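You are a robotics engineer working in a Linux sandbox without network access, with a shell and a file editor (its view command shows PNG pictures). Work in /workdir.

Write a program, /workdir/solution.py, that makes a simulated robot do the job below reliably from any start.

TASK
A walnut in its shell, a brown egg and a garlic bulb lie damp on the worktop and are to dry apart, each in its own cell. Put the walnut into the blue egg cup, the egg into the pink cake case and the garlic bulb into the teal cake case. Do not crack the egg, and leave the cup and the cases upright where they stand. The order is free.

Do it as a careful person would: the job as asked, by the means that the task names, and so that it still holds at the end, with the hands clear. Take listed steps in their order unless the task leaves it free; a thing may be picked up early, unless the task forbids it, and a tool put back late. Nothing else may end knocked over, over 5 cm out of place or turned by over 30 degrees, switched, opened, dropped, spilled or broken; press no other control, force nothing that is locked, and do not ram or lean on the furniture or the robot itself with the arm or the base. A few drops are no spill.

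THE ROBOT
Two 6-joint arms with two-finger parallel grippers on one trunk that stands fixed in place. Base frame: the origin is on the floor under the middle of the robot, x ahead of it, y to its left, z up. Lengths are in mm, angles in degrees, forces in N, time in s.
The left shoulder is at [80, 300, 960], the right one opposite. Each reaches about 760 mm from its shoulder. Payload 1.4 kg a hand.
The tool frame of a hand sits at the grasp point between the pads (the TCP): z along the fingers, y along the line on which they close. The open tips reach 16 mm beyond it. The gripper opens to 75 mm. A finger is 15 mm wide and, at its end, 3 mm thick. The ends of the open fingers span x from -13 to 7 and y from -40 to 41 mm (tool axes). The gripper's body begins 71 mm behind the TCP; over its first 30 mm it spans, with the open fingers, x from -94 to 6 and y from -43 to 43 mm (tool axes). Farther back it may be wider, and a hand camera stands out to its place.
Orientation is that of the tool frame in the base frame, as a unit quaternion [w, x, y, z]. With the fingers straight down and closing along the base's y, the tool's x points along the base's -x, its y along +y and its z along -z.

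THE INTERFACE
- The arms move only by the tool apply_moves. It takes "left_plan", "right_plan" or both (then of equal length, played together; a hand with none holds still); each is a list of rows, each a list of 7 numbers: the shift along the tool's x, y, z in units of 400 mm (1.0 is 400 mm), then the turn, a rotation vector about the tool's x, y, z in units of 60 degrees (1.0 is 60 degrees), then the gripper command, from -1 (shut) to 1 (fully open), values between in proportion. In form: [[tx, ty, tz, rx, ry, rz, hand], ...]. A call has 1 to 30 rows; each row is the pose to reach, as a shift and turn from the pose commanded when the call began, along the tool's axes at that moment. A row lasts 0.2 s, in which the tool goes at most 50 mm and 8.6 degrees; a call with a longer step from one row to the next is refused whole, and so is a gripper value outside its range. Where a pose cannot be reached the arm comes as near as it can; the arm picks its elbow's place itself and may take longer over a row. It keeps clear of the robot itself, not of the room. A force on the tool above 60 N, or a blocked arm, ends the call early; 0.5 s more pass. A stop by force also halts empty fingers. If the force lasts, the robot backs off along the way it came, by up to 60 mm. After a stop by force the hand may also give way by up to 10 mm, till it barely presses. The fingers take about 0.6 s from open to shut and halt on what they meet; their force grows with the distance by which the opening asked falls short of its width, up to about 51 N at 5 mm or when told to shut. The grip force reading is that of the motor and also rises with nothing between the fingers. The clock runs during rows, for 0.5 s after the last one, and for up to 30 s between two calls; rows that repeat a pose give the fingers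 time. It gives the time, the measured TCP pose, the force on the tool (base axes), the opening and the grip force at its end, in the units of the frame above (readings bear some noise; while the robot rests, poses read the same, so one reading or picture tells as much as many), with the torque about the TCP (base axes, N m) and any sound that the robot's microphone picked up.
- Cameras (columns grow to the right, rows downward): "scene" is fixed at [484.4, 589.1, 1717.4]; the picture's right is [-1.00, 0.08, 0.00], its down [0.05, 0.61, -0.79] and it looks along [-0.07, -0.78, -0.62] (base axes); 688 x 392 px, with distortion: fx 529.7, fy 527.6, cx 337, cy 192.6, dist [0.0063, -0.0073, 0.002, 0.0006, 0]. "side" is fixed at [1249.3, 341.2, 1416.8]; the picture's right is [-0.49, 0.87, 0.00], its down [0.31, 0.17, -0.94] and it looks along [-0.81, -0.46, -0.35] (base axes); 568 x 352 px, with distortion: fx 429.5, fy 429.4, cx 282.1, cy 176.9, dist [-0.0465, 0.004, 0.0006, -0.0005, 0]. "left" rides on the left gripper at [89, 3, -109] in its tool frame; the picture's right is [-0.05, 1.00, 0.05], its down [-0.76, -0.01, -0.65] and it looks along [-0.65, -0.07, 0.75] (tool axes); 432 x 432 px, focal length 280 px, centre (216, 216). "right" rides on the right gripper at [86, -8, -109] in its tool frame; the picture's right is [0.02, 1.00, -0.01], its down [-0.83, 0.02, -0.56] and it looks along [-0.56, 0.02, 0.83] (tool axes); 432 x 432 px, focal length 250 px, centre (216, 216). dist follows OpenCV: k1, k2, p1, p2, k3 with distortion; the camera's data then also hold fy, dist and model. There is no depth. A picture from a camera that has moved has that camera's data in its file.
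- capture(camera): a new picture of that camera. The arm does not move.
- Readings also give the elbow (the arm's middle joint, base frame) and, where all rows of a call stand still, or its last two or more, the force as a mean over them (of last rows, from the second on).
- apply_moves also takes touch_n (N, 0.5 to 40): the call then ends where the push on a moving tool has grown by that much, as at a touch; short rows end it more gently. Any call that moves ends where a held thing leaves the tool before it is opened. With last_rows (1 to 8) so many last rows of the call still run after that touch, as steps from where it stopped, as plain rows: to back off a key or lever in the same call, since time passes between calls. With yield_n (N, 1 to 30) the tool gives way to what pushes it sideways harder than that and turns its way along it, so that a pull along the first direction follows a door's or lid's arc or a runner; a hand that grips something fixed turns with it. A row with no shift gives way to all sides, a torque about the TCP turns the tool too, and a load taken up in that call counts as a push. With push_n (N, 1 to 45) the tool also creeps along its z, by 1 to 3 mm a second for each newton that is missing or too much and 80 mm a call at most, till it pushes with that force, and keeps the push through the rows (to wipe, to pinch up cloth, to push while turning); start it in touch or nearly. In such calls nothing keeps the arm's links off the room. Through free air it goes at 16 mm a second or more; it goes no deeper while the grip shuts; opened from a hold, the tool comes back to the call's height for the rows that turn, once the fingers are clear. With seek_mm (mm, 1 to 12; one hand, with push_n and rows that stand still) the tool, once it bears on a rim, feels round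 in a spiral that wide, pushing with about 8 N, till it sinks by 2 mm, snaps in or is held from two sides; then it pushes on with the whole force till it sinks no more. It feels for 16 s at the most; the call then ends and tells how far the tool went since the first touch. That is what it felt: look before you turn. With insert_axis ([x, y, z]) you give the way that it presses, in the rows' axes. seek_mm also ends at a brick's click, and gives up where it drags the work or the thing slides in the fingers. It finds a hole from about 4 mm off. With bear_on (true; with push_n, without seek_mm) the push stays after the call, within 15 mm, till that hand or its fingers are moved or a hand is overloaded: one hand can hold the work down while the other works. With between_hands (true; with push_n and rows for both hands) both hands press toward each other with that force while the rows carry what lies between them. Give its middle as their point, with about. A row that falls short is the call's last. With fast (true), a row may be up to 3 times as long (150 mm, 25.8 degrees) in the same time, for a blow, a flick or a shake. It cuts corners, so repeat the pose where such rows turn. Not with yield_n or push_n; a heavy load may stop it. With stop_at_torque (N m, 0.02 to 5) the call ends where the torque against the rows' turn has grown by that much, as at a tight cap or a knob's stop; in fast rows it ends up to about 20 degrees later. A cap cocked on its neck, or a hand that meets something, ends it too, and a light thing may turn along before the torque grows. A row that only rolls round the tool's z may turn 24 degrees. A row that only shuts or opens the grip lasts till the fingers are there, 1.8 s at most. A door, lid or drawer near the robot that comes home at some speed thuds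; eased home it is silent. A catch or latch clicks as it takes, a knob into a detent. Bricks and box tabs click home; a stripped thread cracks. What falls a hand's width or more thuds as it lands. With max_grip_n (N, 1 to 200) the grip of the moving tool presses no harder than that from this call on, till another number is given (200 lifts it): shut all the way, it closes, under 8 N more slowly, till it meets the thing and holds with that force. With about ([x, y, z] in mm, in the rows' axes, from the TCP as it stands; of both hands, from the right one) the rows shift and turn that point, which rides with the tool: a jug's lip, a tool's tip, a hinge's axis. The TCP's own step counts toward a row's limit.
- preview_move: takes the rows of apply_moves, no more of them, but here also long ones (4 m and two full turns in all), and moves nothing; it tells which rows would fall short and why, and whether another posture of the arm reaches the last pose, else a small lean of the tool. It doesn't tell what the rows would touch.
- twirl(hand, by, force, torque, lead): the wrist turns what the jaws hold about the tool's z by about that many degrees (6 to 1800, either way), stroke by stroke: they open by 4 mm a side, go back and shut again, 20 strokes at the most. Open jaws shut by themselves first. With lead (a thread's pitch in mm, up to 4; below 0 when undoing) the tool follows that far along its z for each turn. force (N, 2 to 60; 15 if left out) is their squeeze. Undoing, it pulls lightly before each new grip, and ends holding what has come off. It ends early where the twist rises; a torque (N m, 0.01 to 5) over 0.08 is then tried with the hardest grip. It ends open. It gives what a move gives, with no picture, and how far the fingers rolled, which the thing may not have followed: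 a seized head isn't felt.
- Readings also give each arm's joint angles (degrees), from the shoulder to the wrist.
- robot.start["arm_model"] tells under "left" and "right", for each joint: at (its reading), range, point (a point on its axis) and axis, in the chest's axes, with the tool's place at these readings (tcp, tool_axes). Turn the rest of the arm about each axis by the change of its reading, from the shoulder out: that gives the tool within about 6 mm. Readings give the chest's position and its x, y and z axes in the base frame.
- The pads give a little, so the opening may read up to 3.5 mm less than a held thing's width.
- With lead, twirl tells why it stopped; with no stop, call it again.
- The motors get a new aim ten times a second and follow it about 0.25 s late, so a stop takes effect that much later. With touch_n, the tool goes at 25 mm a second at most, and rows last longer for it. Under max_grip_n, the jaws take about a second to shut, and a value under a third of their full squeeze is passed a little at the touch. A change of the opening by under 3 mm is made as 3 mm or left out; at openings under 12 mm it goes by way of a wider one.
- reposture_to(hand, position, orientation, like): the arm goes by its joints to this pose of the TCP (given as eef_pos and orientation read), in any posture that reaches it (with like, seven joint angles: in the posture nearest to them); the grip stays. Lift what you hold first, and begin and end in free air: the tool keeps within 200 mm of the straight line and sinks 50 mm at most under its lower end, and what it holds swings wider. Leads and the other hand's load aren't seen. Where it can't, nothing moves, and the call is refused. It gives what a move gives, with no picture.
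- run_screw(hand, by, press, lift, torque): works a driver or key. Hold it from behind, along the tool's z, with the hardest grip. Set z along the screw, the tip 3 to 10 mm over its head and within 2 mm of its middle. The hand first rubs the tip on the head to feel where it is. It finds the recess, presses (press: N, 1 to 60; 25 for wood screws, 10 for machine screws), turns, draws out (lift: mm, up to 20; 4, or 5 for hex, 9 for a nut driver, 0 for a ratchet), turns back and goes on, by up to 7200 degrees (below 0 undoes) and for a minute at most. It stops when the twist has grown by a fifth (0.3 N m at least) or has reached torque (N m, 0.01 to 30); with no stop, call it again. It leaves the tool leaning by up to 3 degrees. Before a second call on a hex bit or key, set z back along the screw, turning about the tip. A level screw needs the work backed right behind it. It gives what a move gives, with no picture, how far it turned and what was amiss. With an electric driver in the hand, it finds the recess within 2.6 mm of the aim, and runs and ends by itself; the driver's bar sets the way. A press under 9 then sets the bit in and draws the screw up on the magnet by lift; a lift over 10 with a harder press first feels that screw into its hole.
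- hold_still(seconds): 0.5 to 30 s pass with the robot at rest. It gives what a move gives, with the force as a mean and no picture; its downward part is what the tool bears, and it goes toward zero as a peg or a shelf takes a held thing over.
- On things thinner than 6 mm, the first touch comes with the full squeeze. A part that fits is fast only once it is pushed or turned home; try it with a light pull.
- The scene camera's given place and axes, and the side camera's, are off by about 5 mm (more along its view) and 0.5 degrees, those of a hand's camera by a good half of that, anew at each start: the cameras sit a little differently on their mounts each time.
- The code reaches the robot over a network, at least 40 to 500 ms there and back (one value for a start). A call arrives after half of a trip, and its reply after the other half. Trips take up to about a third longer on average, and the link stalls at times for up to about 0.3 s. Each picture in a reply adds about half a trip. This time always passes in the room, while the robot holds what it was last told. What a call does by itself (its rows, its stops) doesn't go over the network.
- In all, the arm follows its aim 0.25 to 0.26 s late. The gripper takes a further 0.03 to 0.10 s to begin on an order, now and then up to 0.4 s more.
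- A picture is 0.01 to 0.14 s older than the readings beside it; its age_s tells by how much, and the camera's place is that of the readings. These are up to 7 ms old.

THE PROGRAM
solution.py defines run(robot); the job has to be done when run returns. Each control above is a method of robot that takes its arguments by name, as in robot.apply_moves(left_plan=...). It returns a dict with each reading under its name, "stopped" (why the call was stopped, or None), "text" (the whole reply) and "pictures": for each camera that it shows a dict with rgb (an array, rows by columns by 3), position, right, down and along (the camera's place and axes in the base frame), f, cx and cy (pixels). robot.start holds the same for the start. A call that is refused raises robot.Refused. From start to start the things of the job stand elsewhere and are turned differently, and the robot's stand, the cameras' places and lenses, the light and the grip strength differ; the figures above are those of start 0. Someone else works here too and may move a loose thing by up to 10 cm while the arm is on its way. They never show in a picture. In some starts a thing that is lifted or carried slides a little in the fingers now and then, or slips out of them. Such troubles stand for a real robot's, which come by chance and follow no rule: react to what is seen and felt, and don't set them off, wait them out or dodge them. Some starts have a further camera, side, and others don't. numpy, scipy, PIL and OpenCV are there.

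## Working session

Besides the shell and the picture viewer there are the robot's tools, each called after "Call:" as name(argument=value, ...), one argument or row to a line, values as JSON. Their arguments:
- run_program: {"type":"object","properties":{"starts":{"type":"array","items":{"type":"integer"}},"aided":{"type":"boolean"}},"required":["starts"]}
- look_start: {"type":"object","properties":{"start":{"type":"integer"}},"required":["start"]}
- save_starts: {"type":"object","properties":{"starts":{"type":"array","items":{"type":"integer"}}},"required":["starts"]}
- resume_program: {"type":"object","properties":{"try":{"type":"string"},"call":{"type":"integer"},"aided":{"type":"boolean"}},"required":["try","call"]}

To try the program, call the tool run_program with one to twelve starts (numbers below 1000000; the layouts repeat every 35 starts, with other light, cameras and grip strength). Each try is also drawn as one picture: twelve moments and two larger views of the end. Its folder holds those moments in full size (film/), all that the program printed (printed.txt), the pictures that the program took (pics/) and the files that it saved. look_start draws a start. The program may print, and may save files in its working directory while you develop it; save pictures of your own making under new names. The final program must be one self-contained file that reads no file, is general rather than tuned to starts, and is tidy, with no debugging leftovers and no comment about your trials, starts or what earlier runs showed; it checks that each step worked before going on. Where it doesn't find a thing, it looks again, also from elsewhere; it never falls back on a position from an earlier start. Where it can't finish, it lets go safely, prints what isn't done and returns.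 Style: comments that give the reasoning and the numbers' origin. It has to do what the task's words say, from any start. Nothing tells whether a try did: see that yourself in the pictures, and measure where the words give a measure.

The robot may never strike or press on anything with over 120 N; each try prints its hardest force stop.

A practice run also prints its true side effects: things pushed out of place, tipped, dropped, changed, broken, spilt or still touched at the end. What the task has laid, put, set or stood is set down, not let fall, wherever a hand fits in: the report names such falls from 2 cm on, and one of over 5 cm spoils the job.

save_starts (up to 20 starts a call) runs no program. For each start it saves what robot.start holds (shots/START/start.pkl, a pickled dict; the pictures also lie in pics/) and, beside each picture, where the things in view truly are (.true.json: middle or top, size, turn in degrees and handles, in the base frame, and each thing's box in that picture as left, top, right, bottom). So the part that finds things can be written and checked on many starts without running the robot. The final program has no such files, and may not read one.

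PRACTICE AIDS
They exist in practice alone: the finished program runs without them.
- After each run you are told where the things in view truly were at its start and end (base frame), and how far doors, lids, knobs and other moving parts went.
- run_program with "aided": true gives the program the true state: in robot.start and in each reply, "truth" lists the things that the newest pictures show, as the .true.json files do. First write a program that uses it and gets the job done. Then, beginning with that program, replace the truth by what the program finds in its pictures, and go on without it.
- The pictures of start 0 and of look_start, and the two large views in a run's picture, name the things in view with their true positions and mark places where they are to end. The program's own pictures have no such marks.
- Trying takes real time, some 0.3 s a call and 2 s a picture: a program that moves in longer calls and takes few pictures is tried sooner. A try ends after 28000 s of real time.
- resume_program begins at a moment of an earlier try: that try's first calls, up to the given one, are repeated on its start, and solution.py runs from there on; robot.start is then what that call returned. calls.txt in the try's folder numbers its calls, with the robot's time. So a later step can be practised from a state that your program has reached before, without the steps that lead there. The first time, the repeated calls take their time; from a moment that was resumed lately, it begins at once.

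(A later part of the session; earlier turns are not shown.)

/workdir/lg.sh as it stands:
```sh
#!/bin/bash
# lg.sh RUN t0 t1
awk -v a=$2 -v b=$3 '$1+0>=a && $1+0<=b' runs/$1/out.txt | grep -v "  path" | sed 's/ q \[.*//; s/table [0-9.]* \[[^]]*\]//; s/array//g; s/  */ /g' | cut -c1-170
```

Call:
run_program(
  starts=[4,6,7,9,11,12,16,31],
  aided=true,
)

```text
start 4: the program ran to its end; ended at 153 s after 161 calls; force stops 0; side effects: none; picture: runs/013_start4/film.png
truly, at the start (base frame, mm): walnut middle [707.0, 113.0, 933.0], turned 135.0 degrees; egg cup middle [536.0, 103.0, 943.0], turned -88.0 degrees; egg middle [621.0, -58.0, 940.0], turned -8.0 degrees; silicone cake case middle [538.0, -90.0, 934.0], turned 7.0 degrees; garlic middle [604.0, -220.0, 939.0], turned 94.0 degrees; silicone cake case middle [748.0, -182.0, 934.0], turned -153.0 degrees; dishwasher start button middle [373.0, -342.0, 780.0], slid to -0.0 (shut 0.0, open 2.0); dishwasher program dial middle [351.0, -93.0, 786.0], turned to 0.0 degrees (shut 0.0, open 240.0); checked tea towel middle [376.0, 279.0, 608.0], its own corners [[373.0, 375.0, 362.0], [388.0, 183.0, 355.0], [389.0, 174.0, 538.0], [378.0, 372.0, 537.0]], 4% lying open; right sink cupboard door middle [441.0, 393.0, 510.0], turned to 0.0 degrees (shut 0.0, open 80.0); kettle base middle [327.0, -728.0, 930.0], turned -99.0 degrees; dishwasher door middle [402.0, -175.0, 476.0], turned to -0.0 degrees (shut 0.0, open 88.0)
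truly, at the end (base frame, mm): walnut middle [534.0, 104.0, 955.0], turned 150.0 degrees; egg cup middle [536.0, 104.0, 943.0], turned -88.0 degrees; egg middle [539.0, -88.0, 953.0], turned 28.0 degrees; silicone cake case middle [539.0, -89.0, 934.0], turned 9.0 degrees; garlic middle [749.0, -181.0, 943.0], turned 98.0 degrees; silicone cake case middle [748.0, -181.0, 934.0], turned -153.0 degrees; dishwasher start button middle [373.0, -342.0, 780.0], slid to -0.0 (shut 0.0, open 2.0); dishwasher program dial middle [351.0, -93.0, 786.0], turned to 0.0 degrees (shut 0.0, open 240.0); checked tea towel middle [376.0, 279.0, 608.0], its own corners [[373.0, 375.0, 362.0], [388.0, 183.0, 355.0], [389.0, 174.0, 538.0], [378.0, 372.0, 537.0]], 4% lying open; kettle base middle [327.0, -728.0, 930.0], turned -99.0 degrees
truly, parts that move: dishwasher start button slides from 0 (shut) to 2 (open) mm: -0 at the start, -0 to -0 on the way, -0 at the end; dishwasher program dial turns from 0 (shut) to 240 (open) degrees: 0 at the start, 0 to 0 on the way, 0 at the end; right sink cupboard door turns from 0 (shut) to 80 (open) degrees: 0 at the start, 0 to 0 on the way, 0 at the end; dishwasher door turns from 0 (shut) to 88 (open) degrees: -0 at the start, -0 to -0 on the way, -0 at the end; kettle lid turns from 0 (shut) to 82 (open) degrees: -0 at the start, -0 to -0 on the way, -0 at the end

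start 6: the program ran to its end; ended at 119 s after 125 calls; force stops 0; side effects: none; picture: runs/013_start6/film.png
truly, at the start (base frame, mm): walnut middle [714.0, -90.0, 919.0], turned -178.0 degrees; egg cup middle [556.0, -50.0, 928.0], turned -149.0 degrees; egg middle [676.0, -218.0, 925.0], turned -60.0 degrees; silicone cake case middle [530.0, -205.0, 920.0], turned -163.0 degrees; garlic middle [489.0, -382.0, 924.0], turned -24.0 degrees; silicone cake case middle [617.0, -525.0, 920.0], turned 74.0 degrees; dishwasher program dial middle [347.0, -218.0, 772.0], turned to 0.0 degrees (shut 0.0, open 240.0); dishwasher start button middle [328.0, -468.0, 766.0], slid to -0.0 (shut 0.0, open 2.0); dishwasher power button middle [367.0, -120.0, 766.0], slid to -0.0 (shut 0.0, open 2.0); checked tea towel middle [434.0, 144.0, 594.0], its own corners [[447.0, 239.0, 348.0], [430.0, 47.0, 341.0], [429.0, 39.0, 524.0], [452.0, 236.0, 522.0]], 4% lying open; right sink cupboard door middle [517.0, 246.0, 495.0], turned to 0.0 degrees (shut 0.0, open 80.0); dishwasher door middle [384.0, -308.0, 462.0], turned to -0.0 degrees (shut 0.0, open 88.0)
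truly, at the end (base frame, mm): walnut middle [555.0, -50.0, 941.0], turned -171.0 degrees; egg cup middle [556.0, -50.0, 928.0], turned -149.0 degrees; egg middle [540.0, -204.0, 932.0], turned -27.0 degrees; silicone cake case middle [537.0, -203.0, 920.0], turned -161.0 degrees; garlic middle [614.0, -527.0, 928.0], turned -39.0 degrees; silicone cake case middle [618.0, -526.0, 920.0], turned 74.0 degrees; dishwasher program dial middle [347.0, -218.0, 772.0], turned to 0.0 degrees (shut 0.0, open 240.0); dishwasher start button middle [328.0, -468.0, 766.0], slid to -0.0 (shut 0.0, open 2.0); dishwasher power button middle [367.0, -120.0, 766.0], slid to -0.0 (shut 0.0, open 2.0)
truly, parts that move: dishwasher program dial turns from 0 (shut) to 240 (open) degrees: 0 at the start, 0 to 0 on the way, 0 at the end; dishwasher start button slides from 0 (shut) to 2 (open) mm: -0 at the start, -0 to -0 on the way, -0 at the end; dishwasher power button slides from 0 (shut) to 2 (open) mm: -0 at the start, -0 to -0 on the way, -0 at the end; right sink cupboard door turns from 0 (shut) to 80 (open) degrees: 0 at the start, 0 to 0 on the way, 0 at the end; dishwasher door turns from 0 (shut) to 88 (open) degrees: -0 at the start, -0 to -0 on the way, -0 at the end

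start 7: the program ran to its end; ended at 162 s after 153 calls; force stops 0; side effects: none; picture: runs/013_start7/film.png
truly, at the start (base frame, mm): walnut middle [581.0, 111.0, 930.0], turned -12.0 degrees; egg cup middle [438.0, 58.0, 940.0], turned 141.0 degrees; egg middle [620.0, -90.0, 936.0], turned -67.0 degrees; silicone cake case middle [494.0, -131.0, 930.0], turned 68.0 degrees; garlic middle [571.0, -300.0, 935.0], turned 69.0 degrees; silicone cake case middle [704.0, -180.0, 930.0], turned -133.0 degrees; dishwasher start button middle [321.0, -342.0, 777.0], slid to -0.0 (shut 0.0, open 2.0); dishwasher program dial middle [299.0, -92.0, 783.0], turned to 0.0 degrees (shut 0.0, open 240.0); checked tea towel middle [325.0, 279.0, 605.0], its own corners [[322.0, 375.0, 359.0], [337.0, 183.0, 352.0], [337.0, 175.0, 535.0], [327.0, 373.0, 533.0]], 4% lying open; dishwasher power button middle [303.0, 8.0, 777.0], slid to -0.0 (shut 0.0, open 2.0); right sink cupboard door middle [390.0, 394.0, 506.0], turned to 0.0 degrees (shut 0.0, open 80.0); kettle base middle [274.0, -728.0, 927.0], turned -99.0 degrees; dishwasher door middle [350.0, -175.0, 473.0], turned to -0.0 degrees (shut 0.0, open 88.0)
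truly, at the end (base frame, mm): walnut middle [437.0, 59.0, 951.0], turned 63.0 degrees; egg cup middle [437.0, 58.0, 940.0], turned 141.0 degrees; egg middle [493.0, -129.0, 942.0], turned -160.0 degrees; silicone cake case middle [492.0, -130.0, 930.0], turned 64.0 degrees; garlic middle [705.0, -184.0, 939.0], turned 71.0 degrees; silicone cake case middle [705.0, -182.0, 930.0], turned -135.0 degrees; dishwasher start button middle [321.0, -342.0, 777.0], slid to -0.0 (shut 0.0, open 2.0); dishwasher program dial middle [299.0, -92.0, 783.0], turned to 0.0 degrees (shut 0.0, open 240.0); dishwasher power button middle [303.0, 8.0, 777.0], slid to -0.0 (shut 0.0, open 2.0); checked tea towel middle [325.0, 279.0, 605.0], its own corners [[322.0, 375.0, 359.0], [337.0, 183.0, 352.0], [337.0, 175.0, 535.0], [327.0, 373.0, 533.0]], 4% lying open; kettle lid middle [274.0, -731.0, 1130.0], turned to -0.0 degrees (shut 0.0, open 82.0); kettle base middle [274.0, -728.0, 927.0], turned -99.0 degrees
truly, parts that move: dishwasher start button slides from 0 (shut) to 2 (open) mm: -0 at the start, -0 to -0 on the way, -0 at the end; dishwasher program dial turns from 0 (shut) to 240 (open) degrees: 0 at the start, 0 to 0 on the way, 0 at the end; dishwasher power button slides from 0 (shut) to 2 (open) mm: -0 at the start, -0 to -0 on the way, -0 at the end; right sink cupboard door turns from 0 (shut) to 80 (open) degrees: 0 at the start, 0 to 0 on the way, 0 at the end; dishwasher door turns from 0 (shut) to 88 (open) degrees: -0 at the start, -0 to -0 on the way, -0 at the end; kettle lid turns from 0 (shut) to 82 (open) degrees: -0 at the start, -0 to -0 on the way, -0 at the end

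start 9: the program ran to its end; ended at 150 s after 136 calls; force stops 0; side effects: none; picture: runs/013_start9/film.png
truly, at the start (base frame, mm): walnut middle [449.0, 108.0, 921.0], turned -80.0 degrees; egg cup middle [543.0, 191.0, 930.0], turned 21.0 degrees; egg middle [665.0, -51.0, 928.0], turned -119.0 degrees; silicone cake case middle [453.0, -44.0, 922.0], turned -51.0 degrees; garlic middle [549.0, -262.0, 927.0], turned 160.0 degrees; silicone cake case middle [751.0, -183.0, 922.0], turned 141.0 degrees; dishwasher start button middle [308.0, -307.0, 768.0], slid to -0.0 (shut 0.0, open 2.0); dishwasher program dial middle [271.0, -60.0, 774.0], turned to 0.0 degrees (shut 0.0, open 240.0); kettle base middle [285.0, -695.0, 918.0], turned -96.0 degrees; kettle middle [282.0, -727.0, 1021.0], turned -96.0 degrees
truly, at the end (base frame, mm): walnut middle [542.0, 191.0, 940.0], turned 81.0 degrees; egg cup middle [543.0, 191.0, 930.0], turned 21.0 degrees; egg middle [451.0, -45.0, 935.0], turned -138.0 degrees; silicone cake case middle [453.0, -44.0, 922.0], turned -53.0 degrees; garlic middle [752.0, -181.0, 930.0], turned 160.0 degrees; silicone cake case middle [752.0, -184.0, 922.0], turned 139.0 degrees; dishwasher start button middle [308.0, -307.0, 768.0], slid to -0.0 (shut 0.0, open 2.0); dishwasher program dial middle [271.0, -60.0, 774.0], turned to 0.0 degrees (shut 0.0, open 240.0); kettle lid middle [285.0, -699.0, 1122.0], turned to -0.0 degrees (shut 0.0, open 82.0); kettle base middle [285.0, -695.0, 918.0], turned -96.0 degrees; kettle middle [282.0, -727.0, 1021.0], turned -96.0 degrees
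truly, parts that move: dishwasher start button slides from 0 (shut) to 2 (open) mm: -0 at the start, -0 to -0 on the way, -0 at the end; dishwasher program dial turns from 0 (shut) to 240 (open) degrees: 0 at the start, 0 to 0 on the way, 0 at the end; kettle lid turns from 0 (shut) to 82 (open) degrees: -0 at the start, -0 to -0 on the way, -0 at the end

start 11: the program ran to its end; ended at 193 s after 187 calls; force stops 0; side effects: none; picture: runs/013_start11/film.png
truly, at the start (base frame, mm): walnut middle [622.0, 46.0, 919.0], turned -164.0 degrees; egg cup middle [457.0, -32.0, 929.0], turned 49.0 degrees; egg middle [594.0, -138.0, 925.0], turned -107.0 degrees; silicone cake case middle [518.0, -229.0, 920.0], turned 130.0 degrees; garlic middle [426.0, -315.0, 925.0], turned -66.0 degrees; silicone cake case middle [560.0, -348.0, 920.0], turned 59.0 degrees; dishwasher start button middle [308.0, -396.0, 766.0], slid to -0.0 (shut 0.0, open 2.0); dishwasher program dial middle [328.0, -147.0, 772.0], turned to 0.0 degrees (shut 0.0, open 240.0); checked tea towel middle [417.0, 215.0, 595.0], its own corners [[430.0, 311.0, 348.0], [412.0, 119.0, 341.0], [411.0, 110.0, 524.0], [435.0, 307.0, 523.0]], 4% lying open; right sink cupboard door middle [500.0, 317.0, 496.0], turned to 0.0 degrees (shut 0.0, open 80.0); dishwasher door middle [364.0, -236.0, 462.0], turned to -0.0 degrees (shut 0.0, open 88.0)
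truly, at the end (base frame, mm): walnut middle [467.0, -44.0, 941.0], turned 163.0 degrees; egg cup middle [467.0, -43.0, 929.0], turned 50.0 degrees; egg middle [517.0, -227.0, 933.0], turned 168.0 degrees; silicone cake case middle [519.0, -229.0, 920.0], turned 130.0 degrees; garlic middle [560.0, -347.0, 927.0], turned -63.0 degrees; silicone cake case middle [562.0, -344.0, 920.0], turned 66.0 degrees; dishwasher start button middle [308.0, -396.0, 766.0], slid to -0.0 (shut 0.0, open 2.0); dishwasher program dial middle [328.0, -147.0, 772.0], turned to 0.0 degrees (shut 0.0, open 240.0); dishwasher power button middle [349.0, -48.0, 766.0], slid to -0.0 (shut 0.0, open 2.0)
truly, parts that move: dishwasher start button slides from 0 (shut) to 2 (open) mm: -0 at the start, -0 to -0 on the way, -0 at the end; dishwasher program dial turns from 0 (shut) to 240 (open) degrees: 0 at the start, 0 to 0 on the way, 0 at the end; right sink cupboard door turns from 0 (shut) to 80 (open) degrees: 0 at the start, 0 to 0 on the way, 0 at the end; dishwasher door turns from 0 (shut) to 88 (open) degrees: -0 at the start, -0 to -0 on the way, -0 at the end; dishwasher power button slides from 0 (shut) to 2 (open) mm: -0 at the start, -0 to -0 on the way, -0 at the end
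Setback: the walnut did not get down into the blue cup.

start 12: the program ran to its end; ended at 152 s after 153 calls; force stops 0; side effects: none; picture: runs/013_start12/film.png
truly, at the start (base frame, mm): walnut middle [540.0, -26.0, 914.0], turned -51.0 degrees; egg cup middle [564.0, -215.0, 924.0], turned -28.0 degrees; egg middle [648.0, -190.0, 921.0], turned -28.0 degrees; silicone cake case middle [482.0, -251.0, 916.0], turned 88.0 degrees; garlic middle [587.0, -438.0, 920.0], turned -86.0 degrees; silicone cake case middle [587.0, -573.0, 916.0], turned -62.0 degrees; dishwasher program dial middle [262.0, -235.0, 768.0], turned to 0.0 degrees (shut 0.0, open 240.0); dishwasher power button middle [279.0, -136.0, 762.0], slid to -0.0 (shut 0.0, open 2.0); checked tea towel middle [338.0, 129.0, 590.0], its own corners [[348.0, 225.0, 344.0], [337.0, 33.0, 337.0], [336.0, 24.0, 520.0], [353.0, 222.0, 518.0]], 4% lying open; right sink cupboard door middle [418.0, 234.0, 491.0], turned to 0.0 degrees (shut 0.0, open 80.0); dishwasher door middle [301.0, -324.0, 458.0], turned to -0.0 degrees (shut 0.0, open 88.0)
truly, at the end (base frame, mm): walnut middle [565.0, -215.0, 936.0], turned -10.0 degrees; egg cup middle [564.0, -215.0, 924.0], turned -28.0 degrees; egg middle [483.0, -249.0, 929.0], turned -8.0 degrees; silicone cake case middle [480.0, -248.0, 916.0], turned 88.0 degrees; garlic middle [581.0, -571.0, 923.0], turned -91.0 degrees; silicone cake case middle [584.0, -572.0, 916.0], turned -68.0 degrees; dishwasher program dial middle [262.0, -235.0, 768.0], turned to 0.0 degrees (shut 0.0, open 240.0); dishwasher power button middle [279.0, -136.0, 762.0], slid to -0.0 (shut 0.0, open 2.0)
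truly, parts that move: dishwasher program dial turns from 0 (shut) to 240 (open) degrees: 0 at the start, 0 to 0 on the way, 0 at the end; dishwasher power button slides from 0 (shut) to 2 (open) mm: -0 at the start, -0 to -0 on the way, -0 at the end; right sink cupboard door turns from 0 (shut) to 80 (open) degrees: 0 at the start, 0 to 0 on the way, 0 at the end; dishwasher door turns from 0 (shut) to 88 (open) degrees: -0 at the start, -0 to -0 on the way, -0 at the end

start 16: the program ran to its end; ended at 217 s after 175 calls; force stops 0; side effects: none; picture: runs/013_start16/film.png
truly, at the start (base frame, mm): walnut middle [796.0, -49.0, 915.0], turned 3.0 degrees; egg cup middle [736.0, 15.0, 924.0], turned 175.0 degrees; egg middle [716.0, -125.0, 921.0], turned -41.0 degrees; silicone cake case middle [538.0, -129.0, 916.0], turned -150.0 degrees; garlic middle [586.0, -316.0, 920.0], turned -136.0 degrees; silicone cake case middle [789.0, -308.0, 916.0], turned 178.0 degrees; dishwasher start button middle [424.0, -383.0, 763.0], slid to -0.0 (shut 0.0, open 2.0); dishwasher program dial middle [411.0, -133.0, 769.0], turned to 0.0 degrees (shut 0.0, open 240.0); checked tea towel middle [450.0, 237.0, 591.0], its own corners [[451.0, 334.0, 345.0], [459.0, 141.0, 337.0], [459.0, 133.0, 521.0], [456.0, 331.0, 519.0]], 4% lying open; right sink cupboard door middle [519.0, 350.0, 492.0], turned to 0.0 degrees (shut 0.0, open 80.0); dishwasher door middle [459.0, -217.0, 459.0], turned to -0.0 degrees (shut 0.0, open 88.0)
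truly, at the end (base frame, mm): walnut middle [814.0, -38.0, 915.0], turned 4.0 degrees; egg cup middle [736.0, 15.0, 924.0], turned 175.0 degrees; egg middle [541.0, -128.0, 928.0], turned -15.0 degrees; silicone cake case middle [539.0, -127.0, 916.0], turned -150.0 degrees; garlic middle [783.0, -306.0, 923.0], turned -120.0 degrees; silicone cake case middle [786.0, -308.0, 916.0], turned 179.0 degrees; dishwasher start button middle [424.0, -383.0, 763.0], slid to -0.0 (shut 0.0, open 2.0); dishwasher program dial middle [411.0, -133.0, 769.0], turned to 0.0 degrees (shut 0.0, open 240.0); dishwasher power button middle [418.0, -33.0, 763.0], slid to -0.0 (shut 0.0, open 2.0)
truly, parts that move: dishwasher start button slides from 0 (shut) to 2 (open) mm: -0 at the start, -0 to -0 on the way, -0 at the end; dishwasher program dial turns from 0 (shut) to 240 (open) degrees: 0 at the start, 0 to 0 on the way, 0 at the end; right sink cupboard door turns from 0 (shut) to 80 (open) degrees: 0 at the start, 0 to 0 on the way, 0 at the end; dishwasher door turns from 0 (shut) to 88 (open) degrees: -0 at the start, -0 to -0 on the way, -0 at the end; dishwasher power button slides from 0 (shut) to 2 (open) mm: -0 at the start, -0 to -0 on the way, -0 at the end
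Setback: the fingers shut to 0 mm on the walnut, not to 29.
Setback: the walnut is beyond the right arm's reach.
Setback: the walnut is beyond the right arm's reach.
Setback: the walnut is beyond the right arm's reach.
Setback: the walnut is beyond the right arm's reach.
Setback: the walnut is beyond the right arm's reach.
Not done: the walnut is not in the blue cup.

start 31: the program ran to its end; ended at 272 s after 235 calls; force stops 0; side effects: none; picture: runs/013_start31/film.png
truly, at the start (base frame, mm): walnut middle [768.0, -69.0, 932.0], turned 34.0 degrees; egg cup middle [465.0, 86.0, 942.0], turned -171.0 degrees; egg middle [586.0, -250.0, 938.0], turned -122.0 degrees; silicone cake case middle [456.0, -205.0, 933.0], turned -63.0 degrees; garlic middle [485.0, -404.0, 937.0], turned -117.0 degrees; silicone cake case middle [601.0, -443.0, 933.0], turned 140.0 degrees; dishwasher start button middle [312.0, -405.0, 779.0], slid to -0.0 (shut 0.0, open 2.0); dishwasher program dial middle [317.0, -155.0, 785.0], turned to 0.0 degrees (shut 0.0, open 240.0); dishwasher power button middle [331.0, -56.0, 779.0], slid to -0.0 (shut 0.0, open 2.0); checked tea towel middle [382.0, 211.0, 607.0], its own corners [[389.0, 308.0, 361.0], [384.0, 115.0, 354.0], [383.0, 106.0, 537.0], [394.0, 305.0, 536.0]], 4% lying open; right sink cupboard door middle [459.0, 319.0, 509.0], turned to 0.0 degrees (shut 0.0, open 80.0); dishwasher door middle [358.0, -243.0, 475.0], turned to -0.0 degrees (shut 0.0, open 88.0)
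truly, at the end (base frame, mm): walnut middle [466.0, 85.0, 954.0], turned 36.0 degrees; egg cup middle [466.0, 86.0, 942.0], turned -171.0 degrees; egg middle [458.0, -205.0, 949.0], turned -159.0 degrees; silicone cake case middle [457.0, -205.0, 933.0], turned -62.0 degrees; garlic middle [602.0, -440.0, 941.0], turned -121.0 degrees; silicone cake case middle [601.0, -443.0, 933.0], turned 140.0 degrees; dishwasher program dial middle [317.0, -155.0, 785.0], turned to 0.0 degrees (shut 0.0, open 240.0); dishwasher power button middle [331.0, -56.0, 779.0], slid to -0.0 (shut 0.0, open 2.0); checked tea towel middle [382.0, 211.0, 607.0], its own corners [[389.0, 308.0, 361.0], [384.0, 115.0, 354.0], [383.0, 106.0, 537.0], [394.0, 305.0, 536.0]], 4% lying open
truly, parts that move: dishwasher start button slides from 0 (shut) to 2 (open) mm: -0 at the start, -0 to -0 on the way, -0 at the end; dishwasher program dial turns from 0 (shut) to 240 (open) degrees: 0 at the start, 0 to 0 on the way, 0 at the end; dishwasher power button slides from 0 (shut) to 2 (open) mm: -0 at the start, -0 to -0 on the way, -0 at the end; right sink cupboard door turns from 0 (shut) to 80 (open) degrees: 0 at the start, 0 to 0 on the way, 0 at the end; dishwasher door turns from 0 (shut) to 88 (open) degrees: -0 at the start, -0 to -0 on the way, -0 at the end
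Setback: the fingers shut to 0 mm on the walnut, not to 30.
Setback: the fingers shut to 0 mm on the walnut, not to 30.
Setback: the fingers shut to 0 mm on the walnut, not to 31.
```

```bash
cd /workdir && grep -H "REL" runs/013_*/out.txt | sed 's/runs.013_start//; s/.out.txt//; s/  */ /g' | sort -k3,3; ./lg.sh 013_start31 20 150 | grep -E "PLAN (grasp|rest)|fingers|PRINT|lnut@"
```

```text
11:94 REL egg true [-1. 0.2 42. ] est-true [ 0.6 -0.4 1. ] first-true [ 1.7 -0.4 1. ]
12:146 REL egg true [-2.2 -1.8 44. ] est-true [ 1.1 1.3 -1. ] first-true [1.1 1.3 0.1]
16:141 REL egg true [ 3.5 0.8 45. ] est-true [-3.6 -1.3 -3.1] first-true [ 0.4 -1.3 -2.3]
31:107 REL egg true [ 2.2 0.5 43. ] est-true [-2.6 -0.4 -3.4] first-true [-0.2 -0.3 0.6]
4:146 REL egg true [ 3.6 0.6 46. ] est-true [-3.3 -0.5 -0.3] first-true [-3.5 -0.5 0.2]
6:113 REL egg true [ 0.8 -1.2 39. ] est-true [-1.3 0.2 0.8] first-true [-1.8 0.2 3.5]
7:154 REL egg true [ 5.2 2.2 40. ] est-true [-4.8 -2.3 -0.5] first-true [-3.1 -2.3 2.1]
9:142 REL egg true [-2.5 1.7 42. ] est-true [ 1.2 -1.3 -2.5] first-true [ 4.8 -1.3 -1.3]
11:35 REL garlic true [-5.9 -1.5 45. ] est-true [ 4.9 1.7 -6.4] first-true [ 4.2 1.6 -3.3]
12:37 REL garlic true [-4.5 -0.1 44. ] est-true [4.7 0.5 1.7] first-true [4.2 0.5 2. ]
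16:101 REL garlic true [-1. 3. 49.] est-true [ 0.6 -0.5 -6.9] first-true [ 1.1 1.2 -1.3]
31:70 REL garlic true [-2.9 -0.8 42. ] est-true [ 3.3 0.7 -1.2] first-true [ 3.8 0.6 -1. ]
4:81 REL garlic true [-3. 0.5 46. ] est-true [ 2.5 -0.3 -3.1] first-true [ 2.3 -0.3 -0.6]
6:73 REL garlic true [-3.2 -0.2 45. ] est-true [ 2.7 -0.1 -3.2] first-true [ 2.6 -0.1 -2.7]
7:40 REL garlic true [ 2.7 3.6 47. ] est-true [-2.1 -3.8 -5.6] first-true [-1.3 -3.8 -1.2]
9:103 REL garlic true [-4.3 -1.3 43. ] est-true [ 5.6 1.2 -3.7] first-true [ 4.3 1.2 -1.8]
11:184 REL walnut true [-0.8 -0.6 63. ] est-true [1. 0.4 0.1] first-true [ 1.3 0.5 -0.8]
12:80 REL walnut true [-0.2 -1. 56. ] est-true [-0.8 0.8 -1.6] first-true [-2.9 0.9 1.6]
31:264 REL walnut true [-2.1 -0.8 62. ] est-true [ 1.9 0.3 -0.6] first-true [0.8 0.3 0.4]
4:40 REL walnut true [ 8.4 -2. 61. ] est-true [-9. 1.2 -3.2] first-true [-7.2 1.3 -2.2]
6:42 REL walnut true [ 4. 1.3 57. ] est-true [-3.6 -1.3 -0.7] first-true [-7.2 -1.5 -1.2]
7:77 REL walnut true [ 4.7 1.9 65. ] est-true [-5.6 -1.2 -3.2] first-true [-2.5 -1.1 -2.6]
9:33 REL walnut true [ 3.9 0.9 61. ] est-true [-3.8 -0.8 -3. ] first-true [ 0.8 -0.9 -2.6]
30 settle err [ 1.3 -1.2 2.7] Fz 4.9 lnut@772,-69,14/0
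32 fingers (0,) 0.0 16.1 tcp [750.5 -76.9 14.2] lnut@781,-64,14/0
32 PRINT Setback: the fingers shut to 0 mm on the walnut, not to 30.
33 fingers (12.0,) 12.0 0.0 tcp [754.3 -79.2 18.6] 
47 PLAN grasp garlic right r 430 [ 0.6 31.1 -0.2 -1. 6. 11. 11. ] slope 0 w 65.3 strain [0.] gaps [ 9. 83.9]
49 PLAN grasp garlic right r 431 [ 0.1 31.9 -0.1 -1. 6.1 11. 11. ] slope 0 w 65.1 strain [-0.] gaps [ 9. 84.4]
60 fingers (0,) 41.0 12.0 tcp [ 470.7 -411.9 25.1] rlic@485,-403,19/0
71 fingers (48.0,) 48.0 0.1 tcp [ 587. -450.2 47.8] rlic@602,-440,23/0
73 fingers (44.8,) 45.0 0.0 tcp [ 587.4 -450.7 45.3] 
79 PLAN grasp egg right r 519 [ 18.7 20.8 -26.8 -1. 6. 11. 11. ] slope 9 w 63.3 strain [0.] gaps [ 2.7 52.5]
82 PLAN grasp egg right r 521 [ 18.2 20.7 -26.2 -1. 6. 11. 11. ] slope 9 w 62.8 strain [0.] gaps [ 2.8 53.3]
95 fingers (0,) 39.8 16.0 tcp [ 576.6 -256.9 24.7] egg@587,-250,20/0
108 fingers (46.8,) 46.8 0.2 tcp [ 445.5 -210.3 47.4] egg@458,-205,31/34 case@457,-205,15/0
110 fingers (43.599999999999994,) 43.8 0.1 tcp [ 446.4 -210.6 47.9] 
120 PLAN grasp walnut right r 745 [ 8.1 66.7 -47.8 6. 11. 3.3 2.1] slope 43 w 36.1 strain [0.] gaps [-0.4 25.4]
123 PLAN grasp walnut right r 744 [ 11. 66.5 -47.3 6.1 11. 3.4 2. ] slope 42 w 36.2 strain [-0.] gaps [-0.1 23.9]
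138 fingers (0,) 0.0 43.3 tcp [760. -74.4 13.7] lnut@787,-56,14/0
138 PRINT Setback: the fingers shut to 0 mm on the walnut, not to 30.
140 fingers (12.0,) 12.0 0.0 tcp [763.2 -76.4 18. ] 
```

View /workdir/runs/013_start4/film.png

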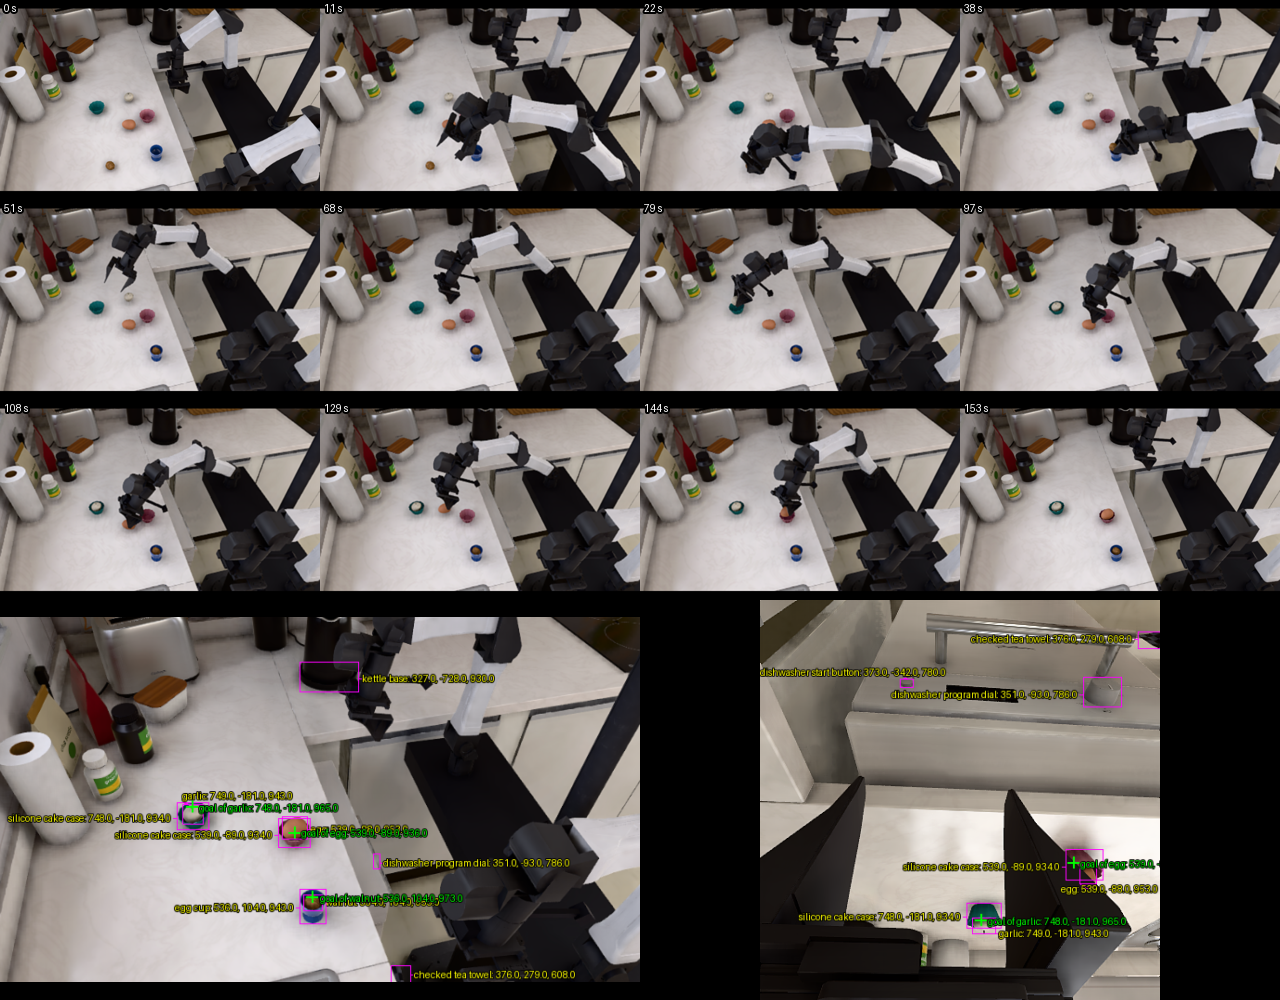

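```bash
cd /workdir && ./lg.sh 013_start31 0 33 | grep -vE "PLAN look"; ./lg.sh 013_start31 120 235 | grep -E "PLAN (grasp|rest)|fingers|PRINT|lnut@|VIEW.*right|load"; echo; ./lg.sh 010_start31 0 300 | grep -E "PLAN grasp walnut" | head -2
```

```text
0 VIEW 1 scene wbepgt {'pink case': ([ 464.6, -204.3]), 'teal case': ([ 613. , -448.5]), 'blue cup': ([472.9, 91.7]), 'egg': ([ 597.3, -249.7]), 'walnut': ([781.3, -67.4]
0 VIEW 2 side wbepgt 
6 VIEW 3 scene wbe.gt 
6 VIEW 4 side wbepgt 
11 VIEW 5 right .b.... 
14 VIEW 6 right w..... 
14 PLAN grasp walnut right r 741 [ 7.4 65.5 -45.9 6.3 10.7 2.2 2.1] slope 41 w 33.9 strain [0.] gaps [-0. 45.3]
17 VIEW 7 right w..... 
17 PLAN grasp walnut right r 738 [ 9.1 64.9 -44.3 5.7 11. 3.1 2. ] slope 39 w 34.9 strain [-0.] gaps [ 0.2 46. ]
20 settle err [-3.7 -0.7 2.8] Fz 1.1 
22 settle err [-2.7 0.6 0.1] Fz -2.1 
22 VIEW 8 right w..... 
24 settle err [-1.3 2.4 1. ] Fz 0.0 
24 VIEW 9 right w..... 
30 settle err [ 1.3 -1.2 2.7] Fz 4.9 lnut@772,-69,14/0
32 fingers (0,) 0.0 16.1 tcp [750.5 -76.9 14.2] lnut@781,-64,14/0
32 PRINT Setback: the fingers shut to 0 mm on the walnut, not to 30.
33 fingers (12.0,) 12.0 0.0 tcp [754.3 -79.2 18.6] 
120 VIEW 31 right w..... 
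120 PLAN grasp walnut right r 745 [ 8.1 66.7 -47.8 6. 11. 3.3 2.1] slope 43 w 36.1 strain [0.] gaps [-0.4 25.4]
123 VIEW 32 right w..... 
123 PLAN grasp walnut right r 744 [ 11. 66.5 -47.3 6.1 11. 3.4 2. ] slope 42 w 36.2 strain [-0.] gaps [-0.1 23.9]
128 VIEW 33 right w..... 
131 VIEW 34 right w..... 
138 fingers (0,) 0.0 43.3 tcp [760. -74.4 13.7] lnut@787,-56,14/0
138 PRINT Setback: the fingers shut to 0 mm on the walnut, not to 30.
140 fingers (12.0,) 12.0 0.0 tcp [763.2 -76.4 18. ] 
151 VIEW 37 right .b.... 
154 VIEW 38 right w..... 
154 PLAN grasp walnut right r 753 [ 4.8 69.2 -52.6 2.1 10.9 3.8 2.1] slope 48 w 36.4 strain [0.1] gaps [-3.5 24.1]
158 VIEW 39 right w..... 
158 PLAN grasp walnut right r 753 [ 9.8 68.8 -51.8 3.5 11. 3.6 2. ] slope 47 w 36.3 strain [0.] gaps [-2.6 20.6]
162 VIEW 40 right w..... 
165 VIEW 41 right w..... 
173 fingers (0,) 0.0 0.1 tcp [764.4 -65.6 12.6] lnut@794,-50,14/0
173 PRINT Setback: the fingers shut to 0 mm on the walnut, not to 31.
174 fingers (12.0,) 12.0 0.1 tcp [767.9 -68.3 16.9] 
186 VIEW 44 right .b.... 
190 VIEW 45 right w..... {'walnut': ([795.9, -47.4])} 
190 PLAN grasp walnut right r 778 [ 11.7 75.2 -62.4 4. 11. 4.6 2.1] slope 59 w 37.5 strain [5.3] gaps [-4.1 18.7]
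193 VIEW 46 right w..... 
193 PLAN grasp walnut right r 773 [ 11.1 75.1 -62.2 4.8 11. 4.2 2.2] slope 59 w 37.2 strain [0.7] gaps [-3.7 16.6]
199 VIEW 47 right w..... 
201 settle err [-1.2 0.3 1.7] Fz 0.2 lnut@795,-50,15/1
201 VIEW 48 right ...... 
205 settle err [1.4 1. 5.1] Fz 1.8 lnut@800,-51,15/2
207 fingers (0,) 28.0 15.1 tcp [781.6 -54.6 23.7] lnut@802,-53,15/8
214 settle err [-2. -0.5 3. ] Fz -1.1 lnut@798,-56,26/9
214 load [ 7.5 0. 16.7] 28.0
214 VIEW 49 right ...... 
214 PLAN rest pink case right r 569 [ -9.4 34.8 0.7 -200.4 -41.9 0. ] slope 0 w 35.0 strain [0.] gaps [19.8 46.3]
218 travel err [ 1.4 -0.4 -4.6] lnut@600,-91,24/69
220 settle err [-0. 0.2 -1.5] Fz -3.2 lnut@599,-91,18/69
221 fingers (35.0,) 35.0 0.1 tcp [589.4 -96.2 38.2] lnut@585,-108,13/117
223 fingers (31.8,) 32.0 0.1 tcp [589.7 -96.2 38.9] 
228 VIEW 50 right .b.... {'walnut': ([591.4, -95.8])} 
231 VIEW 51 right w..... 
231 PLAN grasp walnut right r 551 [-3.2 30.2 -0.1 -1.1 8. 9.6 9.5] slope 0 w 49.7 strain [-0.] gaps [ 5. 21.7]
234 VIEW 52 right w..... 
234 PLAN grasp walnut right r 550 [-1. 31.1 1.2 -1. 8. 11. 11. ] slope 1 w 52.4 strain [0.] gaps [ 4.7 17.5]

77 PLAN grasp walnut right r 738 [ 9.4 65.3 -44. 0.9 0. 8.1] slope -39 w 33.7 strain [0.] gaps [-4.1 25.4]
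80 PLAN grasp walnut right r 737 [ 11.7 64.4 -42.6 2.8 0. 10.2] slope -38 w 34.1 strain [0.] gaps [-1.6 27.8]
```

```bash
cd /workdir && cat vs.py mont.py | head -40; python - <<'EOF'
import cv2,numpy as np
ims=[cv2.resize(cv2.imread(f'runs/013_start31/v{n:03d}.jpg')[90:330,96:336],None,fx=1.7,fy=1.7,interpolation=cv2.INTER_CUBIC) for n in(8,9,34,41,48,49)]
cv2.imwrite('v/a.png',np.vstack([np.hstack(ims[:3]),np.hstack(ims[3:])]))
EOF
```

```text
import sys,glob,cv2
from mont import mont
d=sys.argv[1];ids=[]
for a in sys.argv[2:]:
    a=list(map(int,a.split('-')));ids+=list(range(a[0],a[-1]+1))
ims=[cv2.imread(f'runs/{d}/v{i:03d}.jpg') for i in ids];ims=[i[...,::-1] for i in ims if i is not None]
w=432 if len(ims)<=8 else 320
ims=[cv2.resize(i,(w,int(i.shape[0]*w/i.shape[1])),interpolation=cv2.INTER_AREA) for i in ims]
mont(ims,min(len(ims),4 if len(ims)<=8 else 5),'v/a.png')
import pickle,sys,cv2,numpy as np
def mont(ims,cols,out):
    h=max(i.shape[0] for i in ims);w=max(i.shape[1] for i in ims)
    rows=(len(ims)+cols-1)//cols
    M=np.zeros((rows*h,cols*w,3),np.uint8)
    for k,i in enumerate(ims):
        M[k//cols*h:k//cols*h+i.shape[0],k%cols*w:k%cols*w+i.shape[1]]=i
    cv2.imwrite(out,M[...,::-1])
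if __name__=='__main__':
    cam=sys.argv[1]
    ims=[]
    for s in range(int(sys.argv[2]),int(sys.argv[3])):
        im=pickle.load(open(f'shots/{s}/start.pkl','rb'))['pictures'][cam]['rgb'].copy()
        cv2.putText(im,str(s),(5,25),0,0.9,(255,0,0),2); ims.append(im)
    mont(ims,3,sys.argv[4])
```

View /workdir/v/a.png

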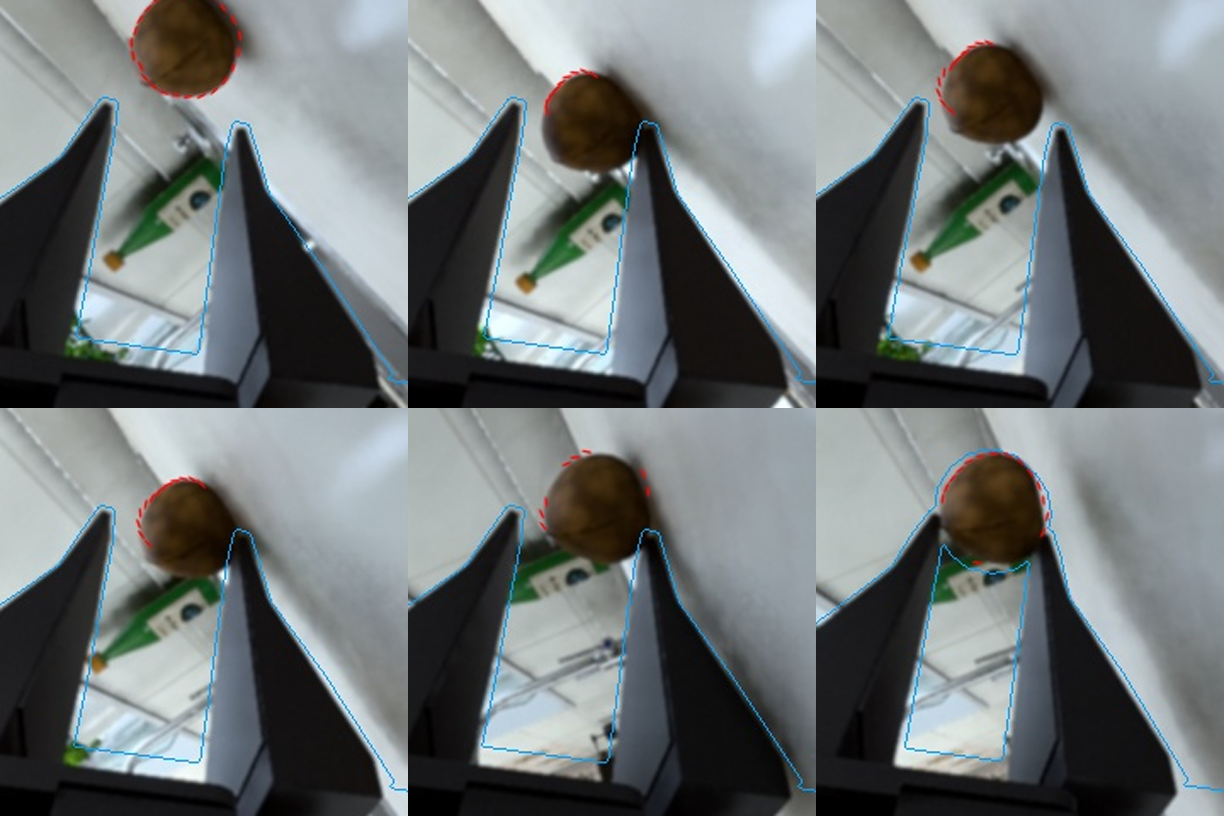

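```bash
cd /workdir && ./lg.sh 013_start11 100 140 | grep -vE "PLAN look"; echo; ./lg.sh 013_start4 8 42| grep -vE "PLAN look"; echo; ./lg.sh 013_start16 40 66 | grep -vE "PLAN look"
```

```text
104 VIEW 29 left wb.... 
106 VIEW 30 left w..... 
106 PLAN grasp walnut left r 612 [16.1 40.3 -5.6 -1.1 8. 11. 11. ] slope 4 w 51.3 strain [0.] gaps [ 2.5 65.6]
111 VIEW 31 left w..... 
111 PLAN grasp walnut left r 611 [14.8 39.9 -5.7 -1. 8.1 11. 11. ] slope 4 w 51.5 strain [0.] gaps [ 2.6 69.2]
112 settle err [-3.3 -0.5 1.8] Fz 3.4 
115 settle err [-0.2 -0.9 0. ] Fz 1.1 
115 VIEW 32 left w..... 
117 settle err [-2.3 0.5 0.6] Fz -2.6 
117 VIEW 33 left w..... 
118 settle err [ 0.2 -0.7 0.7] Fz 1.9 
120 fingers (0,) 29.6 14.1 tcp [610.9 50.6 19.8] lnut@622,48,15/2
124 settle err [-1.1 -0.4 -1.5] Fz 0.5 lnut@618,50,22/2
124 load [-2.9 -0. 9.6] 29.6
124 VIEW 34 left ...... 
124 PLAN release blue cup left r 501 [ 23.5 28.1 -45. 52.3 6.1] slope 19 w 36.6 strain [-0.] gaps [36.9 2.5]
124 carry [ 9 11 11 11 11 11 12 12 27 47 60 58 50] 0.0s
126 travel err [ 59.9 53.9 -41.7] lnut@508,31,24/17
126 load [-2. -0. 7.5] 29.6
126 VIEW 35 left .b.... 
126 PLAN release blue cup left r 499 [ 21. 28. -50.6 52.3 7.1] slope 21 w 36.6 strain [0.] gaps [35. 2.5]
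126 carry [ 7 13 21 31 40 49 55 60 61 63 59 55 50] 0.1s
129 travel err [ 0.4 2.1 -3.3] lnut@446,-20,64/28
129 load [-2.2 -0. 7.1] 29.6
129 VIEW 36 left .b.... 
129 PLAN release blue cup left r 499 [ 16.8 28. -53.3 52.4 7.3] slope 22 w 36.6 strain [0.] gaps [34.5 2.5]
130 settle err [-1.2 -0.1 2.1] Fz 0.5 lnut@445,-25,64/29
134 settle err [ 5.3 -4.7 7. ] Fz 4.6 lnut@451,-32,63/30 cup@464,-38,24/0
134 PRINT Setback: the walnut did not get down into the blue cup.
135 fingers (0,) 29.6 14.2 tcp [441.8 -26.2 65. ] 
135 PLAN rest pink case left r 522 [-14.8 34.1 -0.3 66.7 67.4 0. ] slope 0 w 36.6 strain [0.] gaps [ 3.9 45.3]
135 carry [45 58 65 49 29 13 12 12 12 11 11 11 10] 0.0s
139 travel err [-1.5 -0.9 -5.6] lnut@516,39,17/7 cup@468,-42,24/0

8 VIEW 5 left wb.p.. 
11 VIEW 6 left w.e... 
11 PLAN grasp walnut left r 678 [-5.6 52.1 9.1 -0.5 9.7 9.3 6.5] slope 7 w 44.8 strain [0.] gaps [ 2.4 51.9]
15 VIEW 7 left w..... 
15 PLAN grasp walnut left r 673 [-4.6 51.8 7.5 -0.5 8.8 9.6 8. ] slope 6 w 46.9 strain [0.] gaps [ 2.5 46.9]
16 settle err [-2. -0. 4.7] Fz 1.8 
18 settle err [-0.8 -0.6 1.3] Fz -3.8 
18 VIEW 8 left w..... 
20 settle err [ 0.5 -0. 1. ] Fz 0.1 
20 VIEW 9 left w..... 
26 settle err [-0.2 -2.2 -1.3] Fz 0.7 
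28 fingers (0,) 30.4 15.9 tcp [695.5 121.9 17.2] 
30 settle err [ 1.1 0.3 -2.3] Fz -0.6 lnut@705,114,23/0
30 load [-1.5 0. 7.3] 30.4
30 VIEW 10 left ...... 
30 PLAN release blue cup left r 509 [-0.7 50.1 -0. 59.9 0.3] slope 0 w 37.4 strain [0.] gaps [49.3 2.5]
30 carry [ 9 11 11 11 11 11 17 22 33 49 61 61 57] 0.0s
31 travel err [104.6 -1.2 -48.9] lnut@642,106,24/3
31 load [-1.3 0. 6.8] 30.4
31 VIEW 11 left ...... 
31 PLAN release blue cup left r 509 [ 2.1 55.2 0.1 59.7 0. ] slope 0 w 37.4 strain [0.] gaps [36.1 2.5]
31 carry [ 9 17 19 23 28 35 44 53 59 63 61 61 57] 0.0s
33 travel err [ 2.5 -0. -5.8] lnut@541,106,68/6
33 load [-0. 0. 6.2] 30.4
33 VIEW 12 left .be... 
33 PLAN release blue cup left r 511 [ 4.1 63.1 -0.2 58. 0.1] slope 0 w 37.4 strain [0.] gaps [14.1 2.5]
35 settle err [-0.7 2.3 0.3] Fz 0.1 lnut@544,102,67/13
40 settle err [-0.8 -0.6 -0.2] Fz 1.6 lnut@543,98,61/14
40 REL walnut true [ 8.4 -2. 61. ] est-true [-9. 1.2 -3.2] first-true [-7.2 1.3 -2.2]
41 fingers (37.4,) 37.4 0.2 tcp [528.5 108.5 61.9] lnut@534,104,36/33 cup@536,104,24/0
42 fingers (34.199999999999996,) 34.6 0.0 tcp [528.5 108.5 61.9] 

41 VIEW 12 right wb.... 
41 PLAN grasp walnut right r 776 [ 15. 71.2 -90. -0.2 11. 5.2 2. ] slope 71 w 35.7 strain [0.1] gaps [-5.8 8.7]
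43 VIEW 13 right wb.... 
43 PLAN grasp walnut right r 777 [ 14.6 71.7 -89.3 1.3 11. 5.1 2. ] slope 72 w 35.6 strain [0.] gaps [-5.9 7.9]
44 settle err [-3.1 -2.2 6.2] Fz 0.3 
47 settle err [ 0. -2.6 -0.6] Fz 1.1 
47 VIEW 14 right w..... 
49 settle err [-0.2 -0.8 1.6] Fz 1.4 lnut@800,-44,14/0
49 VIEW 15 right w..... 
51 settle err [-0.5 1.6 4. ] Fz 3.0 lnut@804,-43,14/0
54 fingers (0,) 0.0 0.1 tcp [786.4 -54.6 16.1] lnut@814,-38,14/0
54 PRINT Setback: the fingers shut to 0 mm on the walnut, not to 29.
54 fingers (12.0,) 12.0 0.0 tcp [786.9 -54.1 17.3] 
58 settle err [ 2.5 2.8 -5.3] Fz -1.1 
62 VIEW 16 scene wbepgt {'walnut': ([814. , -39.7])} 
62 VIEW 17 side wbepgt 
```

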